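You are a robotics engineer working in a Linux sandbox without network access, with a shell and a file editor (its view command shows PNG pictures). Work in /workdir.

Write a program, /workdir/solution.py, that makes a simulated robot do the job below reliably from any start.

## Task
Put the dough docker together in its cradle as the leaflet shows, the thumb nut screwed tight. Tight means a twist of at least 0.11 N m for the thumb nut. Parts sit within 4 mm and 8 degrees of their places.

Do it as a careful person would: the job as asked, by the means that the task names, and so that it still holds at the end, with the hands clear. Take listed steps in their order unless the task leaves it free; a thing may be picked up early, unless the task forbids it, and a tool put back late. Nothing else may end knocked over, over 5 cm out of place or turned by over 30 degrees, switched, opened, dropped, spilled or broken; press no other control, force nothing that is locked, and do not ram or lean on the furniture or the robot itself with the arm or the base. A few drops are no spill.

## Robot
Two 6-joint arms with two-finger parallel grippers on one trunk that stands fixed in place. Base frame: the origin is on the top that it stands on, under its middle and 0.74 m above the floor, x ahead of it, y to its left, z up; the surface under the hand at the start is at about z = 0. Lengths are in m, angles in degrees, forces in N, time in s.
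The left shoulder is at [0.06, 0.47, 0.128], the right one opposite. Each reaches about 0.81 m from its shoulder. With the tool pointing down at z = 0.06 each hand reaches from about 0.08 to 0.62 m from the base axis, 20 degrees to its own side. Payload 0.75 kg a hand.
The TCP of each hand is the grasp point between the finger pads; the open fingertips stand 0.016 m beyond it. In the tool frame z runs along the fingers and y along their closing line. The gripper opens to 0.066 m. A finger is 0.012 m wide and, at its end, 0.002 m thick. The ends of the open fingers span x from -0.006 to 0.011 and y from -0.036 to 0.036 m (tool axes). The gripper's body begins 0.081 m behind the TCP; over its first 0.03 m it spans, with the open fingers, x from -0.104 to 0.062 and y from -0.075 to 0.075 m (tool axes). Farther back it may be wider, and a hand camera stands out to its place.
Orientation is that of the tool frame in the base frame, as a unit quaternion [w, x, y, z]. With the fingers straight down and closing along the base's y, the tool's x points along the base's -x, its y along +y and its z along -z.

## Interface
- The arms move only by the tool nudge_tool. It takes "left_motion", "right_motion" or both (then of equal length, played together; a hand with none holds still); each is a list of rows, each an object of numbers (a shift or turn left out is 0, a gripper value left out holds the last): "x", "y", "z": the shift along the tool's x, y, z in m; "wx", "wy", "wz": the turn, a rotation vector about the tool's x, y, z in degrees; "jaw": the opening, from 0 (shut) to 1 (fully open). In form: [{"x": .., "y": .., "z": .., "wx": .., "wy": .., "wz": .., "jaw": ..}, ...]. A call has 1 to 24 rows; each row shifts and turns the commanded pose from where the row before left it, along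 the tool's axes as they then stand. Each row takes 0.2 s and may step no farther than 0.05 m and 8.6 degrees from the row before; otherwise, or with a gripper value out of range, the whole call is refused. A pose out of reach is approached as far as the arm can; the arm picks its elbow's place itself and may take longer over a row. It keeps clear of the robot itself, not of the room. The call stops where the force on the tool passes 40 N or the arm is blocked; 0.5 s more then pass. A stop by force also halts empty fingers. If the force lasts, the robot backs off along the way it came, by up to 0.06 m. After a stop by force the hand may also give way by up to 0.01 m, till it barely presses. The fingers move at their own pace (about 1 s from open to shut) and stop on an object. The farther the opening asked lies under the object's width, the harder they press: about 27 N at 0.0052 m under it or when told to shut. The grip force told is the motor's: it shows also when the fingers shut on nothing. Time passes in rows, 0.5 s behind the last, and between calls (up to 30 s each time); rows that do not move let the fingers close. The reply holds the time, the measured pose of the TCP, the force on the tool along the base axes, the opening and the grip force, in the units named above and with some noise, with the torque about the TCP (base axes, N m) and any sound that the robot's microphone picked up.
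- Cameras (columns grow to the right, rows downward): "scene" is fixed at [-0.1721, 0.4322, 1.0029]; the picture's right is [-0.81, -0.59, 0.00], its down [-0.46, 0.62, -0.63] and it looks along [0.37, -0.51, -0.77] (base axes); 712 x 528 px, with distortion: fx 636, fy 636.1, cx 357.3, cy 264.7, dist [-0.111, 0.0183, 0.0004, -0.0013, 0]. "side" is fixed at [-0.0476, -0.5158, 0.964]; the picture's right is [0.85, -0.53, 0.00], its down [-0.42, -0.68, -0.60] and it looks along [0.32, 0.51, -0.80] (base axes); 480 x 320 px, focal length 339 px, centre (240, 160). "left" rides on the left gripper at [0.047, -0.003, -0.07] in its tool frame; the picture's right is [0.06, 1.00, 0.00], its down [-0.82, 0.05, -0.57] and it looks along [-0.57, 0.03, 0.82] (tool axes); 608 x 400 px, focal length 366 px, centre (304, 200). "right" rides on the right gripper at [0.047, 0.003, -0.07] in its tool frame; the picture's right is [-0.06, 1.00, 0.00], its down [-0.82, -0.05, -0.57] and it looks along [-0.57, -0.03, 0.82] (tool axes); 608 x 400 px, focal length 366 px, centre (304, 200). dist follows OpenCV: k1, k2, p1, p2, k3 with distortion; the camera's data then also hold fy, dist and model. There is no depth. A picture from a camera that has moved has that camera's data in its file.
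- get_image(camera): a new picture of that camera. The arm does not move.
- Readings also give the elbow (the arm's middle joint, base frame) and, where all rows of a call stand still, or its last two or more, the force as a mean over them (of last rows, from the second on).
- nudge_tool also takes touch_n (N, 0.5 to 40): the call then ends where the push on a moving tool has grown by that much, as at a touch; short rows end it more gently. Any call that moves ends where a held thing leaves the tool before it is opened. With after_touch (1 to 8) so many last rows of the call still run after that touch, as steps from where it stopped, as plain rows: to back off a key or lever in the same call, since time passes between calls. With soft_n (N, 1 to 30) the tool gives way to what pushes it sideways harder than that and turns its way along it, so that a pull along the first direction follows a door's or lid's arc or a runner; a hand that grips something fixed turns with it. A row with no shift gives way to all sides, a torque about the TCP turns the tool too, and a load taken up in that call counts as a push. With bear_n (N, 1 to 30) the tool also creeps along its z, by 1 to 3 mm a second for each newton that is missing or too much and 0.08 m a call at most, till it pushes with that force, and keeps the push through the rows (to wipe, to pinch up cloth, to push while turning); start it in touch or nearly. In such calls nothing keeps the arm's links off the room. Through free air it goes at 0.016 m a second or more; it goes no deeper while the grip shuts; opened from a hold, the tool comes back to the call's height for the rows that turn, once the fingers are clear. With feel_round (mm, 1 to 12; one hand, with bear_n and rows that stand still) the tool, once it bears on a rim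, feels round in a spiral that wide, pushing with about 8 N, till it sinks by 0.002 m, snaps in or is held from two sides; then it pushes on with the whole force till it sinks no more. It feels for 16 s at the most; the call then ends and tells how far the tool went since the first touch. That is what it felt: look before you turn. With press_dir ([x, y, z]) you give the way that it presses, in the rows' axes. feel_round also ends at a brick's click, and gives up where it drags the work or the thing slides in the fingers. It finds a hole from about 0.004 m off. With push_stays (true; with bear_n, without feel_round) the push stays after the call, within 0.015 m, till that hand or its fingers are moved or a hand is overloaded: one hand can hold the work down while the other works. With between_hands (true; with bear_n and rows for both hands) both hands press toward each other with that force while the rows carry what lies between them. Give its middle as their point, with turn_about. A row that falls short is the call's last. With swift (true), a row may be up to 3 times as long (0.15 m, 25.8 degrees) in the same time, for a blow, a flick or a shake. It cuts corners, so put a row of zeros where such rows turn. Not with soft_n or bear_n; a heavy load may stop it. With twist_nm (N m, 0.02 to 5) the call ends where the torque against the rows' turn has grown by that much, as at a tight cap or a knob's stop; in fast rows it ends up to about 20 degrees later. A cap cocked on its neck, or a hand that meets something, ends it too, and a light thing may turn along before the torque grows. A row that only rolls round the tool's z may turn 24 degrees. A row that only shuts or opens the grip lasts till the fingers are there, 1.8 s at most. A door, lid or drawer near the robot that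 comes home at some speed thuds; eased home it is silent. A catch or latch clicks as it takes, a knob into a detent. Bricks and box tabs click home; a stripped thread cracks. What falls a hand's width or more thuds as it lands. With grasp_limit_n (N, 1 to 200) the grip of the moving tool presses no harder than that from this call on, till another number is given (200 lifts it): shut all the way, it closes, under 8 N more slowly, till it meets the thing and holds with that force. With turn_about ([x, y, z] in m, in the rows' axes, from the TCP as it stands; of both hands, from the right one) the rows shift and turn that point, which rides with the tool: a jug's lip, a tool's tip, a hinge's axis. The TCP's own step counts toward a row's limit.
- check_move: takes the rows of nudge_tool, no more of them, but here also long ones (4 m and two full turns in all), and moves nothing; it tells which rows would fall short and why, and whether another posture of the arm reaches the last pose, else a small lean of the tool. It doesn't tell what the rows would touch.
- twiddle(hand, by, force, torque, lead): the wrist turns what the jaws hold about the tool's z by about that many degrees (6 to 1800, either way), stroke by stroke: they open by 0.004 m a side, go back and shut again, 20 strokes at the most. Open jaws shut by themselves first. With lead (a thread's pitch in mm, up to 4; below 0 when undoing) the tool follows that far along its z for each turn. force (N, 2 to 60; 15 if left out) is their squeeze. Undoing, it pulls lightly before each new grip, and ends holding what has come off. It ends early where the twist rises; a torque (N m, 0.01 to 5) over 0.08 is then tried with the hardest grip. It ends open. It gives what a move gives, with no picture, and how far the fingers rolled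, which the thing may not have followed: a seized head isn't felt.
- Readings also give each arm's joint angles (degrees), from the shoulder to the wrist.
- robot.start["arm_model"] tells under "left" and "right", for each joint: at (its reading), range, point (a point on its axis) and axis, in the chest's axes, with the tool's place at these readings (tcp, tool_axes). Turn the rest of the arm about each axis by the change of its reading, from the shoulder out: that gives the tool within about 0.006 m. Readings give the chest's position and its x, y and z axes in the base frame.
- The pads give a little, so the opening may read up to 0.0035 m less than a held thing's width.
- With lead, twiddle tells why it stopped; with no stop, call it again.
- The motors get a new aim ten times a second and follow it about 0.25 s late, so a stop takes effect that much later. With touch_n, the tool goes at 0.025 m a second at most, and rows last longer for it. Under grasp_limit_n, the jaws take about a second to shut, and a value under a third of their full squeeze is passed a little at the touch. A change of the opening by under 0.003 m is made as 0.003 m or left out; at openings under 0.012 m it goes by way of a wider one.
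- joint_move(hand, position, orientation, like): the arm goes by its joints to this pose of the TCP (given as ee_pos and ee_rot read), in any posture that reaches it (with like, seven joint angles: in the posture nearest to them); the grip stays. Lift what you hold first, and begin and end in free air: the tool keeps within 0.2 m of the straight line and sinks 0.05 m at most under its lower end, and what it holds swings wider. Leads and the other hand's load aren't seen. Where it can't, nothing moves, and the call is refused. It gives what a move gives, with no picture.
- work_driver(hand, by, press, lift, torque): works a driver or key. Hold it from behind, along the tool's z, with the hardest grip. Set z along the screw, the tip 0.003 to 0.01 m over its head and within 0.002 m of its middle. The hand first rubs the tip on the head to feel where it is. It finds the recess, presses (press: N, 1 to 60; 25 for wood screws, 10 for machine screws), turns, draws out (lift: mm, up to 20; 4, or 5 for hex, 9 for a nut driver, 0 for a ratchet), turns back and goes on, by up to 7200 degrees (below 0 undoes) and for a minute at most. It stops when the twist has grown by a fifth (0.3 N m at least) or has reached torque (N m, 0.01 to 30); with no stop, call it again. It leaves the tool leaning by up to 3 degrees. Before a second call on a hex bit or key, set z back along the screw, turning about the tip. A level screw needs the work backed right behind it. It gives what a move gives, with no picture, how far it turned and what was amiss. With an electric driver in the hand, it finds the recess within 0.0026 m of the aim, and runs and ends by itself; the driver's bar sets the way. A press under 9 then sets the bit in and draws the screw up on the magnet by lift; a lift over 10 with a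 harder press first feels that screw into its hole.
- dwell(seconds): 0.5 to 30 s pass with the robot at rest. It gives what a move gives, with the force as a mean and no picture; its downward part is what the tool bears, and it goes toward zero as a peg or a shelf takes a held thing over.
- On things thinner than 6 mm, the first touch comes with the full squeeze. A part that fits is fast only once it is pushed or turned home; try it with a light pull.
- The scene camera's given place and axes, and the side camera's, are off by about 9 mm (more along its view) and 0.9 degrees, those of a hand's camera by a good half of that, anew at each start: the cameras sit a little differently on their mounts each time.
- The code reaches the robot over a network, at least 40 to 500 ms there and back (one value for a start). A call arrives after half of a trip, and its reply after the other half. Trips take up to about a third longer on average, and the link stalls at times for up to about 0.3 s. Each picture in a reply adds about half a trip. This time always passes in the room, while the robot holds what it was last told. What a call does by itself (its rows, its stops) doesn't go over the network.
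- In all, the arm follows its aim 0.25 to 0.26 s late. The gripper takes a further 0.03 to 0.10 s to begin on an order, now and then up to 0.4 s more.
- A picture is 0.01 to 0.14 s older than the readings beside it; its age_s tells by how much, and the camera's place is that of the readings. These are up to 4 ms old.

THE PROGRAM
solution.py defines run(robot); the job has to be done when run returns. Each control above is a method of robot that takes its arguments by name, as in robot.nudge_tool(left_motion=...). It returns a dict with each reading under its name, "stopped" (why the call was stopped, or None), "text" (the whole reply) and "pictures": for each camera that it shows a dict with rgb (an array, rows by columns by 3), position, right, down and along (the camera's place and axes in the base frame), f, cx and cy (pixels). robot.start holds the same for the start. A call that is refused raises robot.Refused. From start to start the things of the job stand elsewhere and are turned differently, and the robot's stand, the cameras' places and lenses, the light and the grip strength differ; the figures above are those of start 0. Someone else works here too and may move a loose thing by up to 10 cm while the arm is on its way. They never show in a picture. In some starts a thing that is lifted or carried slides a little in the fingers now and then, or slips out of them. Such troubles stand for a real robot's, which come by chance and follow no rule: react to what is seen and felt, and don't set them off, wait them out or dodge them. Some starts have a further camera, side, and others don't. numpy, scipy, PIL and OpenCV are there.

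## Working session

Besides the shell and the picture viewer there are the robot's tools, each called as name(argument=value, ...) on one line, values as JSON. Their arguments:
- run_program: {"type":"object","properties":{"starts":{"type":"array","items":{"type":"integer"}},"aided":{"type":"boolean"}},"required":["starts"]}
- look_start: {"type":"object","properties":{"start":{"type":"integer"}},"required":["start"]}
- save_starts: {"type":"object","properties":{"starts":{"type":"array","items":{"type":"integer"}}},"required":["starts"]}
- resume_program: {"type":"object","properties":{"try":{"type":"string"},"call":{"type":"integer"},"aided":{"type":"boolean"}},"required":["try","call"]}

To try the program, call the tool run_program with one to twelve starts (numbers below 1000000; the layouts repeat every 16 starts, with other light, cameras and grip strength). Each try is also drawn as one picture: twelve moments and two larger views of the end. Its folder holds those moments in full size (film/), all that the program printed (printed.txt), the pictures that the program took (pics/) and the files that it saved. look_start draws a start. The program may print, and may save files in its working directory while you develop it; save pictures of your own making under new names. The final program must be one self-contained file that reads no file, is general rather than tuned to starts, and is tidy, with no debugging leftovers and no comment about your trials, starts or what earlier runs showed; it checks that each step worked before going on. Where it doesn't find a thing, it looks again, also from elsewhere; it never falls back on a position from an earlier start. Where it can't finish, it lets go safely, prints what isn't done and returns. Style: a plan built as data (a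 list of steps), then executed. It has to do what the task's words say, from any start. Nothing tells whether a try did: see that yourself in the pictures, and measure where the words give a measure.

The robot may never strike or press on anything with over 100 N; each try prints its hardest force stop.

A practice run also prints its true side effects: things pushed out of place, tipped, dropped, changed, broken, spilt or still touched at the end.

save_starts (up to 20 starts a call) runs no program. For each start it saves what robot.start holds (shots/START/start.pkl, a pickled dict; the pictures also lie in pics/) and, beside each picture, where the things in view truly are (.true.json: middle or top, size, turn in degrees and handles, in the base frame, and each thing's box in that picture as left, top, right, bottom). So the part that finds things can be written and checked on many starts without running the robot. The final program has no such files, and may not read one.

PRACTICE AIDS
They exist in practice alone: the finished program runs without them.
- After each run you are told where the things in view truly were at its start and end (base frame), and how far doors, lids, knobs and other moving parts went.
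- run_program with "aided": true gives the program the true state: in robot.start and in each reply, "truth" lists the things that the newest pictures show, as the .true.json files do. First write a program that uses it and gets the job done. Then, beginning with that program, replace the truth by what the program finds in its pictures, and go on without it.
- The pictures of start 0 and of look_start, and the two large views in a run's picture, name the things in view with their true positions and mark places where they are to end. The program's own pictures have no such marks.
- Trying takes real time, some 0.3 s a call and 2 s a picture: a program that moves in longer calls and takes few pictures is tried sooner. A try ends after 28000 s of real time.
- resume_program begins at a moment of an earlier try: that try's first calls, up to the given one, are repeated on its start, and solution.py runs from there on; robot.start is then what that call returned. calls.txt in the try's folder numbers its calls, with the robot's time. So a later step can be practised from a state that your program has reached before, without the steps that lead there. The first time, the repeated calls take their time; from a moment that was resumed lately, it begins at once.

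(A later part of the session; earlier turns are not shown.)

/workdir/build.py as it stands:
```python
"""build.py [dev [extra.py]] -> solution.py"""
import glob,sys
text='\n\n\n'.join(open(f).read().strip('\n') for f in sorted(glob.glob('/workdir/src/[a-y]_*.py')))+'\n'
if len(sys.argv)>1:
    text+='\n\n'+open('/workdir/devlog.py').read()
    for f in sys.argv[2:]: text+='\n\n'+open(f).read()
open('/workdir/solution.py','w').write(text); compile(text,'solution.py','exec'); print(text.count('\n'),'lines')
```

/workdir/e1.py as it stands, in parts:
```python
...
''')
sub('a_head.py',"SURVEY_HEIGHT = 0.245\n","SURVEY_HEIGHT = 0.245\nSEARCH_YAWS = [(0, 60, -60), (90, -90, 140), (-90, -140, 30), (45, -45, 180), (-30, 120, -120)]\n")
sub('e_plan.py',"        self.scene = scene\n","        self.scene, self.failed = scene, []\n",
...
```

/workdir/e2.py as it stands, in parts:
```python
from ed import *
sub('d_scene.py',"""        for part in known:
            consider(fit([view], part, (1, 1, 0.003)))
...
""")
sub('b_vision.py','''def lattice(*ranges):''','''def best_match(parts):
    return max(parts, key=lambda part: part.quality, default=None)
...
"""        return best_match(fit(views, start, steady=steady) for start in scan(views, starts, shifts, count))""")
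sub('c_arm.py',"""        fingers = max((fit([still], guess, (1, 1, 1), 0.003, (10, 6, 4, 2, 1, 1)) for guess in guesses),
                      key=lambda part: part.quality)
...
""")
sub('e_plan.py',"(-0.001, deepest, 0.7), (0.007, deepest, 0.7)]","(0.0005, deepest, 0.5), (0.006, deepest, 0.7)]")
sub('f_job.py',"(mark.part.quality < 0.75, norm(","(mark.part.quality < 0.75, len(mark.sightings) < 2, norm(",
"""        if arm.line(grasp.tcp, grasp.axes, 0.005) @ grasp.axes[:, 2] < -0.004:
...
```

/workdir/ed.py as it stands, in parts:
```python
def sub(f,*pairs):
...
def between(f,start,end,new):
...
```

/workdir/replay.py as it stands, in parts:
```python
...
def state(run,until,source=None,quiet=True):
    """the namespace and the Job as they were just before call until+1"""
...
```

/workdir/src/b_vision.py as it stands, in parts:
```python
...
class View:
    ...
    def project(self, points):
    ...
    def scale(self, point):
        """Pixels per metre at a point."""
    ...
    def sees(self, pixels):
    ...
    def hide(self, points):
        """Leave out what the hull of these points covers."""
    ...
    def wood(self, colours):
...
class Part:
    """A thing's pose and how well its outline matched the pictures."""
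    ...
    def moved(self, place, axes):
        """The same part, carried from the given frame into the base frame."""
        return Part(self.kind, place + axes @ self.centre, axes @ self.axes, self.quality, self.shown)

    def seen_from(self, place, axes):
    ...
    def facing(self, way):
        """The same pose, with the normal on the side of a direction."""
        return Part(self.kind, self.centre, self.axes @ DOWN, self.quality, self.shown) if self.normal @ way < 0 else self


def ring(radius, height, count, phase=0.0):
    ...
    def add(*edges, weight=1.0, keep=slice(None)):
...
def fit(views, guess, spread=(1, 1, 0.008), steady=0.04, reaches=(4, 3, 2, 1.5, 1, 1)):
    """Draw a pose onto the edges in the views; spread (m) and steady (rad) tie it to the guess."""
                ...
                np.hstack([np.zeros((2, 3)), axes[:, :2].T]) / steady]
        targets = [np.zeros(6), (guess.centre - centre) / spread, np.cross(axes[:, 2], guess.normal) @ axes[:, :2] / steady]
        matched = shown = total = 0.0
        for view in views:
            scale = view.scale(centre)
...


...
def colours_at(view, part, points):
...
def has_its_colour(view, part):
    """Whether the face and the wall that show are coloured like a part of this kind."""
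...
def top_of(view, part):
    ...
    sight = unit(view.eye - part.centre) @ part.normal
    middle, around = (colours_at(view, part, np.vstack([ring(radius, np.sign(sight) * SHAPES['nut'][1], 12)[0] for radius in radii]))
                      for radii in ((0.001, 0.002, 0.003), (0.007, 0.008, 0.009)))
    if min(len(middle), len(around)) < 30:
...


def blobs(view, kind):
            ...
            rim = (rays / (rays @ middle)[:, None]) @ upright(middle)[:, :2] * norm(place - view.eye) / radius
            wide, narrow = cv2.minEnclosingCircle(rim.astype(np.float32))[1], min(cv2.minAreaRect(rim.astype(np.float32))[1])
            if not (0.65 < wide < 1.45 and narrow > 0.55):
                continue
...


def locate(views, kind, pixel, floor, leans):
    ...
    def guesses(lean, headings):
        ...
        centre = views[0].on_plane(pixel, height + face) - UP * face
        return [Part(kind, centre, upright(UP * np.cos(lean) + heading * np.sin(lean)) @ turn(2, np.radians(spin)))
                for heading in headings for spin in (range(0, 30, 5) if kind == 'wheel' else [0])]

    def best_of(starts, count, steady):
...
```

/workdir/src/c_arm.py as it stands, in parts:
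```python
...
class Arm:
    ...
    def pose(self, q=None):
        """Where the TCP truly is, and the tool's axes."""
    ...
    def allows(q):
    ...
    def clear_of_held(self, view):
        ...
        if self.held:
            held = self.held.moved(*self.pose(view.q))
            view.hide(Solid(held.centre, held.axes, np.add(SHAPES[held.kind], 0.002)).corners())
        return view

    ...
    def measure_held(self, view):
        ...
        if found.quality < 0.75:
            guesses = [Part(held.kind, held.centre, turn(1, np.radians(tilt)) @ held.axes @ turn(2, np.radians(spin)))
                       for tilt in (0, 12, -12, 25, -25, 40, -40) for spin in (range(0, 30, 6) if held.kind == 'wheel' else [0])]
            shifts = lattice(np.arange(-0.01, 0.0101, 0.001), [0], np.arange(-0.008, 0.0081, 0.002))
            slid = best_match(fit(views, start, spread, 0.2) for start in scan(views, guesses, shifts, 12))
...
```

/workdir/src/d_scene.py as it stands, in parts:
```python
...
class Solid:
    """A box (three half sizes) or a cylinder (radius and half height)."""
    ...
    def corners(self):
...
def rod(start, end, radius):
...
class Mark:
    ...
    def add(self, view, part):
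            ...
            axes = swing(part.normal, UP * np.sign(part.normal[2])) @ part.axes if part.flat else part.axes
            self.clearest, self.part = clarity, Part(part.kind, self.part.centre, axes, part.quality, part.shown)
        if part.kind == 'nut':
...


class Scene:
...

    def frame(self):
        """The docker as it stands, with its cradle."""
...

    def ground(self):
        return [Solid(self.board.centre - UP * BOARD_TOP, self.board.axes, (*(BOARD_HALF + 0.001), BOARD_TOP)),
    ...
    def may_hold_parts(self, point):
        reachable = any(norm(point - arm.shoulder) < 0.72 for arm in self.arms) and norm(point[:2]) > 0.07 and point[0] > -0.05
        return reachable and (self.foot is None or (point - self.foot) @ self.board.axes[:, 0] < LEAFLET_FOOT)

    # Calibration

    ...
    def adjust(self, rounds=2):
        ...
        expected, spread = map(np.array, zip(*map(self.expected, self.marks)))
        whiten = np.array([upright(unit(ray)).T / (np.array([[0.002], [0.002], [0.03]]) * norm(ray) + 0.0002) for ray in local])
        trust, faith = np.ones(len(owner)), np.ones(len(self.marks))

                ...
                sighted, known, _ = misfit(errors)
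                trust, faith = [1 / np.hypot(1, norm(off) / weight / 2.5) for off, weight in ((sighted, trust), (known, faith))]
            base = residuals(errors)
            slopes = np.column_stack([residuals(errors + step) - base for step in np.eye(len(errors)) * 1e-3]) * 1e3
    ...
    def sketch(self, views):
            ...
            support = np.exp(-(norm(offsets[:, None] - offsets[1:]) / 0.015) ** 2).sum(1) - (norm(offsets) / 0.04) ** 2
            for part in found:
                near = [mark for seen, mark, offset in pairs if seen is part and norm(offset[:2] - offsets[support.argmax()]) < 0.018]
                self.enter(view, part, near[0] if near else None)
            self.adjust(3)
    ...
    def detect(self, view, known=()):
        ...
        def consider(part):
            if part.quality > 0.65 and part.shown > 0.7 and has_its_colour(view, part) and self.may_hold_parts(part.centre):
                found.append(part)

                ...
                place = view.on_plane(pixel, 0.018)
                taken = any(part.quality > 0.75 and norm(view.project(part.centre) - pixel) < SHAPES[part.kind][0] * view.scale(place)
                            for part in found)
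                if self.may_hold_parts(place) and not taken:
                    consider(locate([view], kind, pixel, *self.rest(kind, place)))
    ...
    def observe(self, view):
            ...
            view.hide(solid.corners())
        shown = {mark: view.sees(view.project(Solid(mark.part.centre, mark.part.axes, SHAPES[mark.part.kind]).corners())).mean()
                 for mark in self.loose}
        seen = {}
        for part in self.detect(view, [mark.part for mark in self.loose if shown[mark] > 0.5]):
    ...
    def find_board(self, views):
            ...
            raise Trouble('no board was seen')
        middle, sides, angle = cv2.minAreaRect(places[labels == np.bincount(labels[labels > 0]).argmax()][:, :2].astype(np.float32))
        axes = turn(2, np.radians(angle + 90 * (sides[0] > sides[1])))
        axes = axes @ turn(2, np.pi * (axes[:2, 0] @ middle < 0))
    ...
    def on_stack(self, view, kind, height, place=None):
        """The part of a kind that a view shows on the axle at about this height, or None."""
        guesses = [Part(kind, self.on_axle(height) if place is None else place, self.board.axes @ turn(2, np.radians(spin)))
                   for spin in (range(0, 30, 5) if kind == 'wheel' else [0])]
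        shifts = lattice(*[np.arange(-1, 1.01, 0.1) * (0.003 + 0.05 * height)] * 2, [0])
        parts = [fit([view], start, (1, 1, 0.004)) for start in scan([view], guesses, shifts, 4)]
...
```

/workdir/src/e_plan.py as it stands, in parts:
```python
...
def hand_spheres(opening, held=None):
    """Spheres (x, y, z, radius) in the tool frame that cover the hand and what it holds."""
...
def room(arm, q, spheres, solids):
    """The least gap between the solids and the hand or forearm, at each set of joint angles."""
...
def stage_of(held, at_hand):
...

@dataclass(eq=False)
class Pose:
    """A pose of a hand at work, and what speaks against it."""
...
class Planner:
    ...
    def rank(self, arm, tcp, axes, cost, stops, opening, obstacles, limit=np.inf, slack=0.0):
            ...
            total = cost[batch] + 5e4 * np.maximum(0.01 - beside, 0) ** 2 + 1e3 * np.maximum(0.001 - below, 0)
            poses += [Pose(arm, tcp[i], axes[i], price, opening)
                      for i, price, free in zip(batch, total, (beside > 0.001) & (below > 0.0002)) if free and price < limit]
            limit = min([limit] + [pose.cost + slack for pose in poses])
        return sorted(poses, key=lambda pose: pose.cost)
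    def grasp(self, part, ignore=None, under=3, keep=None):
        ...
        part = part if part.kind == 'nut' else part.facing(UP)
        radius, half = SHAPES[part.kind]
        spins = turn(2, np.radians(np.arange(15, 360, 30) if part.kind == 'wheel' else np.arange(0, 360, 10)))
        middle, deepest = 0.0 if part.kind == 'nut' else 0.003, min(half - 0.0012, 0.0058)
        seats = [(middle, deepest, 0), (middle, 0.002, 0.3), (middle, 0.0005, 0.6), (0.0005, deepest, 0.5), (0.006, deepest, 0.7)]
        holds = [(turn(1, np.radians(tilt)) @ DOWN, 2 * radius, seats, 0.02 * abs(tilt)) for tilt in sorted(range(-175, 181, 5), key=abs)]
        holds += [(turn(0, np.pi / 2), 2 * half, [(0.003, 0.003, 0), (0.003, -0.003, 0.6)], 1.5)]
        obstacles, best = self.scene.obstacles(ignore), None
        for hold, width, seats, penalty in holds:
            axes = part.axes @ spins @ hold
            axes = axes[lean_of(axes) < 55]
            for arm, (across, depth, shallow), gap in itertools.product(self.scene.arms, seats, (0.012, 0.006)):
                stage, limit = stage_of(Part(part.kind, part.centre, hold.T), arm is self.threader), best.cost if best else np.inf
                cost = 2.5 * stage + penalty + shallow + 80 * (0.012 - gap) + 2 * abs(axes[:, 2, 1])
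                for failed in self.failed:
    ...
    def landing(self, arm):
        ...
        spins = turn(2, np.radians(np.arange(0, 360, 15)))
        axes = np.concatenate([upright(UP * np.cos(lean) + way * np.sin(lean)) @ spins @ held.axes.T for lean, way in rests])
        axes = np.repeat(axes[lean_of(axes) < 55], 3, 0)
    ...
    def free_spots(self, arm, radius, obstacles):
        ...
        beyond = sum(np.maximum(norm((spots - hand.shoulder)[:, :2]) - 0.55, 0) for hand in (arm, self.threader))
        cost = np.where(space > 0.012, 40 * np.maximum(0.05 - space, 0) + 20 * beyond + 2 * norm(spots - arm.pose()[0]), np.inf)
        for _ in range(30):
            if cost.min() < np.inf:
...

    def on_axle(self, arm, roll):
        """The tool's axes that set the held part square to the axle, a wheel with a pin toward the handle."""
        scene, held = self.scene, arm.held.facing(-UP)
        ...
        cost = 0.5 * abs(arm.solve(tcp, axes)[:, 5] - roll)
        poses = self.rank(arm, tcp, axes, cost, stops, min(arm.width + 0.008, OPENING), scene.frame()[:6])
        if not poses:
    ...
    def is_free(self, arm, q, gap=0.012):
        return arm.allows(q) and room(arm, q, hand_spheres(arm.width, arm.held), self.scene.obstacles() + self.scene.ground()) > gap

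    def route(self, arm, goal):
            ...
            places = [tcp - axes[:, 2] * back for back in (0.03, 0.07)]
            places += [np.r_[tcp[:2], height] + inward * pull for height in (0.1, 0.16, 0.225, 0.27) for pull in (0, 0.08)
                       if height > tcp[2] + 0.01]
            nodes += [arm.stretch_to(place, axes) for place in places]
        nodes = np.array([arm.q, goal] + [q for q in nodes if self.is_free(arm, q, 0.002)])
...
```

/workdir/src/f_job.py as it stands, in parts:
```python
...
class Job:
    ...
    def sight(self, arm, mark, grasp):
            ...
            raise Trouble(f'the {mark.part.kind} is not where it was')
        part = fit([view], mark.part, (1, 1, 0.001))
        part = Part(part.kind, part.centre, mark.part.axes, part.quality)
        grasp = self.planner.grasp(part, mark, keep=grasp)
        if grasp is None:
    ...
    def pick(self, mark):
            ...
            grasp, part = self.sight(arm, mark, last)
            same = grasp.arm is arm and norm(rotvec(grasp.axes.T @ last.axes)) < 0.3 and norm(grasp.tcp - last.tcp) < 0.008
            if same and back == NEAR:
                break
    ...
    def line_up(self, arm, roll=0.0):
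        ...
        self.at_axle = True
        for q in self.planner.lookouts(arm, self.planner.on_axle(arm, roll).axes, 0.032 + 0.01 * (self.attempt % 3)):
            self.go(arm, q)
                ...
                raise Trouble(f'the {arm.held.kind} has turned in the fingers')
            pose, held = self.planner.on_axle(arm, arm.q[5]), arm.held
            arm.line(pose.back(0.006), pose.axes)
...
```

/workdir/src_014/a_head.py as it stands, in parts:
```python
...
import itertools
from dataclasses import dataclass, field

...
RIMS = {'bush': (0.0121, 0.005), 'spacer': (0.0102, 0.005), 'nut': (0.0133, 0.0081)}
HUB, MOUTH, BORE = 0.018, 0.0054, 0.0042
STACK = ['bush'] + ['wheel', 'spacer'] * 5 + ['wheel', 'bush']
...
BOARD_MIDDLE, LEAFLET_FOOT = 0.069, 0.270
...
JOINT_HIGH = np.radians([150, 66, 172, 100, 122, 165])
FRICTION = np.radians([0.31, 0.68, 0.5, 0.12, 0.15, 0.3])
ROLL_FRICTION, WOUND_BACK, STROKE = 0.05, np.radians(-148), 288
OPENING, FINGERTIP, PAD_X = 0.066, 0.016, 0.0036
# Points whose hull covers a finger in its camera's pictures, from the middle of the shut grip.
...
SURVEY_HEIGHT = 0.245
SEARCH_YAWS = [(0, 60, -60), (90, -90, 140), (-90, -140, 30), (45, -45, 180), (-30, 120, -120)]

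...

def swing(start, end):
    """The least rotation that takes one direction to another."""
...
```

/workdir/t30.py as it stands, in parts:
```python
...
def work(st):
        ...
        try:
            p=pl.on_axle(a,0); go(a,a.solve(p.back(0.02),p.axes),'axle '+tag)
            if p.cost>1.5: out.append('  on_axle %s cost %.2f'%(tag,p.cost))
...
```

```bash
cd /workdir && cat > e3.py <<'E'
from ed import *
sub('a_head.py',"HUB, MOUTH, BORE = 0.018, 0.0054, 0.0042","HUB, MOUTH = 0.018, 0.0054",
"from dataclasses import dataclass, field","from dataclasses import dataclass, field, replace",
"SEARCH_YAWS =","# The sides from which one search after another looks, best first.\nSEARCH_YAWS =",
"FRICTION = np.radians([0.31, 0.68, 0.5, 0.12, 0.15, 0.3])\nROLL_FRICTION, WOUND_BACK, STROKE = 0.05, np.radians(-148), 288\n",
"# How far each joint trails its command while it moves, and the torque that the last one's friction takes.\nFRICTION, ROLL_FRICTION = np.radians([0.31, 0.68, 0.5, 0.12, 0.15, 0.3]), 0.05\n# Where the last joint begins a stroke on the nut, and the stroke's length in degrees.\nWOUND_BACK, STROKE = np.radians(-148), 288\n")
sub('b_vision.py',
"""        return Part(self.kind, place + axes @ self.centre, axes @ self.axes, self.quality, self.shown)
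""","""        return replace(self, centre=place + axes @ self.centre, axes=axes @ self.axes)
""",
"""        return Part(self.kind, self.centre, self.axes @ DOWN, self.quality, self.shown) if self.normal @ way < 0 else self
""","""        return replace(self, axes=self.axes @ DOWN) if self.normal @ way < 0 else self

    def spun(self):
        \"\"\"The part at all turns about its normal that look different.\"\"\"
        angles = np.radians(range(0, 30, 5) if self.kind == 'wheel' else [0])
        return [replace(self, axes=self.axes @ spin) for spin in turn(2, angles)]

    def solid(self, margin=0.0):
        return Solid(self.centre, self.axes, np.add(SHAPES[self.kind], margin))
""",
"""        targets = [np.zeros(6), (guess.centre - centre) / spread, np.cross(axes[:, 2], guess.normal) @ axes[:, :2] / steady]
""","""        targets = [np.zeros(6), (guess.centre - centre) / spread,
                   np.cross(axes[:, 2], guess.normal) @ axes[:, :2] / steady]
""",
"""    middle, around = (colours_at(view, part, np.vstack([ring(radius, np.sign(sight) * SHAPES['nut'][1], 12)[0] for radius in radii]))
""","""    face = UP * np.sign(sight) * SHAPES['nut'][1]
    middle, around = (colours_at(view, part, np.vstack([face + spokes(12) * radius for radius in radii]))
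""",
"""            wide, narrow = cv2.minEnclosingCircle(rim.astype(np.float32))[1], min(cv2.minAreaRect(rim.astype(np.float32))[1])
""","""            rim = rim.astype(np.float32)
            wide, narrow = cv2.minEnclosingCircle(rim)[1], min(cv2.minAreaRect(rim)[1])
""",
"""        return [Part(kind, centre, upright(UP * np.cos(lean) + heading * np.sin(lean)) @ turn(2, np.radians(spin)))
                for heading in headings for spin in (range(0, 30, 5) if kind == 'wheel' else [0])]
""","""        return [guess for heading in headings for guess in Part(kind, centre, leaning_axes(lean, heading)).spun()]
""")
sub('a_head.py','''def swing(start, end):''','''def leaning_axes(lean, heading):
    """Some axes whose z leans from the vertical toward a level direction."""
    return upright(UP * np.cos(lean) + heading * np.sin(lean))


def swing(start, end):''')
sub('c_arm.py',
"""            guesses = [Part(held.kind, held.centre, turn(1, np.radians(tilt)) @ held.axes @ turn(2, np.radians(spin)))
                       for tilt in (0, 12, -12, 25, -25, 40, -40) for spin in (range(0, 30, 6) if held.kind == 'wheel' else [0])]
""","""            tilts = turn(1, np.radians([0, 12, -12, 25, -25, 40, -40]))
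            guesses = [guess for tilt in tilts for guess in replace(held, axes=tilt @ held.axes).spun()]
""",
"""            held = self.held.moved(*self.pose(view.q))
            view.hide(Solid(held.centre, held.axes, np.add(SHAPES[held.kind], 0.002)).corners())
""","""            view.hide(self.held.moved(*self.pose(view.q)).solid(0.002).corners())
""")
between('d_scene.py','    def frame(self):','    def ground(self):','''    def bare_frame(self):
        """The cradle's block and post, and the frame's bend, handle and axle."""
        axes = self.board.axes

        def at(along, height):
            return self.foot + axes @ [along, 0, height]

        return [Solid(at(0.0225, 0.024), axes, (0.041, 0.019, 0.010)),
                Solid(at(0.148, 0.06), axes, (0.015, 0.0215, 0.047)),
                rod(at(0.047, 0.02), at(0.047, 0.1), 0.005),
                rod(at(0.047, HANDLE_HEIGHT), at(0.08, HANDLE_HEIGHT), 0.005),
                rod(at(0.08, HANDLE_HEIGHT), at(0.2, HANDLE_HEIGHT), 0.014),
                rod(self.on_axle(0.02), self.tip, AXLE_RADIUS)]

    def frame(self):
        """The docker as it stands, with its cradle."""
        heights = COLLAR_TOP + np.cumsum([0] + [2 * SHAPES[kind][1] for kind in self.stack])
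        return self.bare_frame() + [rod(self.on_axle(low), self.on_axle(high), SHAPES[kind][0])
                                    for kind, low, high in zip(self.stack, heights, heights[1:])]

    def obstacles(self, ignore=None):
        """All that stands over the table and the board."""
        foot, lean = self.foot + self.board.axes[:, 0] * LEAFLET_FOOT, self.board.axes @ turn(1, np.radians(30))
        leaflet, trunk = Solid(foot + lean @ [0.05, 0, 0.15], lean, (0.05, 0.45, 0.2)), rod(0 * UP, 0.5 * UP, 0.05)
        return self.frame() + [leaflet, trunk] + [mark.part.solid() for mark in self.loose if mark is not ignore]

''')
sub('d_scene.py',
"""        reachable = any(norm(point - arm.shoulder) < 0.72 for arm in self.arms) and norm(point[:2]) > 0.07 and point[0] > -0.05
        return reachable and (self.foot is None or (point - self.foot) @ self.board.axes[:, 0] < LEAFLET_FOOT)
""","""        reachable = any(norm(point - arm.shoulder) < 0.72 for arm in self.arms)
        before_leaflet = self.foot is None or (point - self.foot) @ self.board.axes[:, 0] < LEAFLET_FOOT
        return reachable and before_leaflet and norm(point[:2]) > 0.07 and point[0] > -0.05
""",
"""        whiten = np.array([upright(unit(ray)).T / (np.array([[0.002], [0.002], [0.03]]) * norm(ray) + 0.0002) for ray in local])
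""","""        noise = np.array([[0.002], [0.002], [0.03]])
        whiten = np.array([upright(unit(ray)).T / (noise * norm(ray) + 0.0002) for ray in local])
""",
"""                trust, faith = [1 / np.hypot(1, norm(off) / weight / 2.5) for off, weight in ((sighted, trust), (known, faith))]
""","""                trust = 1 / np.hypot(1, norm(sighted) / trust / 2.5)
                faith = 1 / np.hypot(1, norm(known) / faith / 2.5)
""",
"""            for part in found:
                near = [mark for seen, mark, offset in pairs if seen is part and norm(offset[:2] - offsets[support.argmax()]) < 0.018]
""","""            shift = offsets[support.argmax()]
            for part in found:
                near = [mark for seen, mark, offset in pairs if seen is part and norm(offset[:2] - shift) < 0.018]
""",
"""            if part.quality > 0.65 and part.shown > 0.7 and has_its_colour(view, part) and self.may_hold_parts(part.centre):
""","""            matches = part.quality > 0.65 and part.shown > 0.7 and has_its_colour(view, part)
            if matches and self.may_hold_parts(part.centre):
""",
"""                taken = any(part.quality > 0.75 and norm(view.project(part.centre) - pixel) < SHAPES[part.kind][0] * view.scale(place)
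                            for part in found)
""","""                taken = any(norm(view.project(part.centre) - pixel) < SHAPES[part.kind][0] * view.scale(place)
                            for part in found if part.quality > 0.75)
""",
"""        shown = {mark: view.sees(view.project(Solid(mark.part.centre, mark.part.axes, SHAPES[mark.part.kind]).corners())).mean()
                 for mark in self.loose}
""","""        shown = {mark: view.sees(view.project(mark.part.solid().corners())).mean() for mark in self.loose}
""",
"""        middle, sides, angle = cv2.minAreaRect(places[labels == np.bincount(labels[labels > 0]).argmax()][:, :2].astype(np.float32))
""","""        wood = places[labels == np.bincount(labels[labels > 0]).argmax()]
        middle, sides, angle = cv2.minAreaRect(wood[:, :2].astype(np.float32))
""",
"""        guesses = [Part(kind, self.on_axle(height) if place is None else place, self.board.axes @ turn(2, np.radians(spin)))
                   for spin in (range(0, 30, 5) if kind == 'wheel' else [0])]
""","""        guesses = Part(kind, self.on_axle(height) if place is None else place, self.board.axes).spun()
""",
"""Part(part.kind, self.part.centre, axes, part.quality, part.shown)""","""replace(part, centre=self.part.centre, axes=axes)""")
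sub('e_plan.py',
"""            poses += [Pose(arm, tcp[i], axes[i], price, opening)
                      for i, price, free in zip(batch, total, (beside > 0.001) & (below > 0.0002)) if free and price < limit]
""","""            good = (beside > 0.001) & (below > 0.0002) & (total < limit)
            poses += [Pose(arm, tcp[i], axes[i], price, opening) for i, price in zip(batch[good], total[good])]
""",
"""        middle, deepest = 0.0 if part.kind == 'nut' else 0.003, min(half - 0.0012, 0.0058)
        seats = [(middle, deepest, 0), (middle, 0.002, 0.3), (middle, 0.0005, 0.6), (0.0005, deepest, 0.5), (0.006, deepest, 0.7)]
        holds = [(turn(1, np.radians(tilt)) @ DOWN, 2 * radius, seats, 0.02 * abs(tilt)) for tilt in sorted(range(-175, 181, 5), key=abs)]
        holds += [(turn(0, np.pi / 2), 2 * half, [(0.003, 0.003, 0), (0.003, -0.003, 0.6)], 1.5)]
        obstacles, best = self.scene.obstacles(ignore), None
        for hold, width, seats, penalty in holds:
""","""        obstacles, best = self.scene.obstacles(ignore), None
        for hold, width, seats, penalty in holds_of(part.kind):
""",
"""        radius, half = SHAPES[part.kind]
        spins =""","""        spins =""",
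"""                stage, limit = stage_of(Part(part.kind, part.centre, hold.T), arm is self.threader), best.cost if best else np.inf
""","""                stage = stage_of(replace(part, axes=hold.T), arm is self.threader)
                limit = best.cost if best else np.inf
""",
'''@dataclass(eq=False)
class Pose:''','''def holds_of(kind):
    """The ways to hold a part, by its rim or by its faces: the tool's axes in the part's, the width, seats and a cost.

    A seat tells where the part's middle lies across the fingers, how far from their tips, and a cost.
    """
    radius, half = SHAPES[kind]
    middle, deepest = 0.0 if kind == 'nut' else 0.003, min(half - 0.0012, 0.0058)
    seats = [(middle, deepest, 0), (middle, 0.002, 0.3), (middle, 0.0005, 0.6),
             (0.0005, deepest, 0.5), (0.006, deepest, 0.7)]
    for tilt in sorted(range(-175, 181, 5), key=abs):
        yield turn(1, np.radians(tilt)) @ DOWN, 2 * radius, seats, 0.02 * abs(tilt)
    yield turn(0, np.pi / 2), 2 * half, [(0.003, 0.003, 0), (0.003, -0.003, 0.6)], 1.5


@dataclass(eq=False)
class Pose:''',
"upright(UP * np.cos(lean) + way * np.sin(lean)) @ spins","leaning_axes(lean, way) @ spins",
"""        cost = np.where(space > 0.012, 40 * np.maximum(0.05 - space, 0) + 20 * beyond + 2 * norm(spots - arm.pose()[0]), np.inf)
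""","""        cost = 40 * np.maximum(0.05 - space, 0) + 20 * beyond + 2 * norm(spots - arm.pose()[0])
        cost[space <= 0.012] = np.inf
""",
"""        return arm.allows(q) and room(arm, q, hand_spheres(arm.width, arm.held), self.scene.obstacles() + self.scene.ground()) > gap
""","""        solids = self.scene.obstacles() + self.scene.ground()
        return arm.allows(q) and room(arm, q, hand_spheres(arm.width, arm.held), solids) > gap
""",
"""            places += [np.r_[tcp[:2], height] + inward * pull for height in (0.1, 0.16, 0.225, 0.27) for pull in (0, 0.08)
                       if height > tcp[2] + 0.01]
""","""            places += [np.r_[tcp[:2], height] + inward * pull
                       for height in (0.1, 0.16, 0.225, 0.27) for pull in (0, 0.08) if height > tcp[2] + 0.01]
""","scene.frame()[:6]","scene.bare_frame()","def on_axle(self, arm, roll):","def over_axle(self, arm, roll):",
'''"""The tool's axes that set the held part square to the axle, a wheel with a pin toward the handle."""''',
'''"""The pose that has the held part square over the tip, a wheel with a pin toward the handle."""''')
sub('f_job.py',
"""            same = grasp.arm is arm and norm(rotvec(grasp.axes.T @ last.axes)) < 0.3 and norm(grasp.tcp - last.tcp) < 0.008
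""","""            turned, shifted = norm(rotvec(grasp.axes.T @ last.axes)), norm(grasp.tcp - last.tcp)
            same = grasp.arm is arm and turned < 0.3 and shifted < 0.008
""","self.planner.on_axle(arm, roll)","self.planner.over_axle(arm, roll)","self.planner.on_axle(arm, arm.q[5])","self.planner.over_axle(arm, arm.q[5])",
"""        part = fit([view], mark.part, (1, 1, 0.001))
        part = Part(part.kind, part.centre, mark.part.axes, part.quality)
""","""        part = replace(fit([view], mark.part, (1, 1, 0.001)), axes=mark.part.axes)
""")
E
python e3.py && sed -i 's/pl.on_axle(/pl.over_axle(/' t30.py && python build.py && python lint.py; awk 'length>120{print FILENAME":"FNR": "length": "$0}' src/*.py
```

```text
1737 lines
unused run
scan {'score'}
0 long lines
```

```bash
cd /workdir && export OMP_NUM_THREADS=1 OPENBLAS_NUM_THREADS=1 && python build.py dev && cat > t51.py <<'E'
from replay import *
def work(run):
    G,job,views=state(run,10**9,'solution.py'); new=G['_F'].getvalue().split('\n'); old=open(run+'/log.txt').read().split('\n')
    d=[i for i,(a,b) in enumerate(zip(new,old)) if a!=b]
    return run,len(new),len(old),len(d),[(new[i][:150],old[i][:150]) for i in d[:2]],new[-4:]
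from multiprocessing import Pool
for r in Pool(2,maxtasksperchild=1).map(work,sys.argv[1:],1): print(*r,sep='\n  ')
E
python t51.py runs/014_start29 runs/014_start30
```

```text
1802 lines
thread part 7, a spacer: the right arm is held up
te(self.robot.joint_move(hand=self.side, position=(tcp + self.shoulder).tolist(),
              ~~~~~~~~~~~~~~~~~~~~~^^^^^^^^^^^^^^^^^^^^^^^^^^^^^^^^^^^^^^^^^^^^^^^^^^^^^^^^^
                                    orientation=[w, x, y, z], like=self.joints))
                                    ^^^^^^^^^^^^^^^^^^^^^^^^^^^^^^^^^^^^^^^^^^^
  File "solution.py", line 1749, in call
    try: r=getattr(s.robot,name)(**k)
           ~~~~~~~~~~~~~~~~~~~~~^^^^^
  File "/workdir/replay.py", line 17, in call
    assert n==name,(s.i,n,name)
           ^^^^^^^
AssertionError: (275, 'nudge_tool', 'joint_move')

The dough docker is assembled.
runs/014_start29
  176
  359
  44
  [(' 270   476s sight right [441.2 -78.3 20.6] q 0.802 [0.0 0.0] err[-1.8 1.7 1.6] tilt 0 yaw 171.0 cost 3.155 lean 15', ' 270   476s sight right [441.2 -78.3 20.6] q 0.802 [0.0 0.0] err[-1.8 1.7 1.6] tilt 0 yaw 171.0 cost 3.093 lean 5'), (' 274   483s TROUBLE the right arm is held up', ' 273   482s settle [0.1 -1.1 0.5] 3')]
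  ["AssertionError: (275, 'nudge_tool', 'joint_move')", '', ' 274   483s END cpu 23 s pictures 69', '']
runs/014_start30
  344
  344
  1
  [(' 734  1285s END cpu 34 s pictures 161', ' 734  1285s END cpu 38 s pictures 161')]
  [' 724  1265s on_stack [287.2 -84.3 176.1] 0.834 3 err[2.2 5.7 3.1] tilt 0 yaw -148.0 [([0.38, -0.09, 0.095], 0)]', ' 726  1268s settle [0.7 -0.2 -1.0] 2', ' 734  1285s END cpu 34 s pictures 161', '']
```

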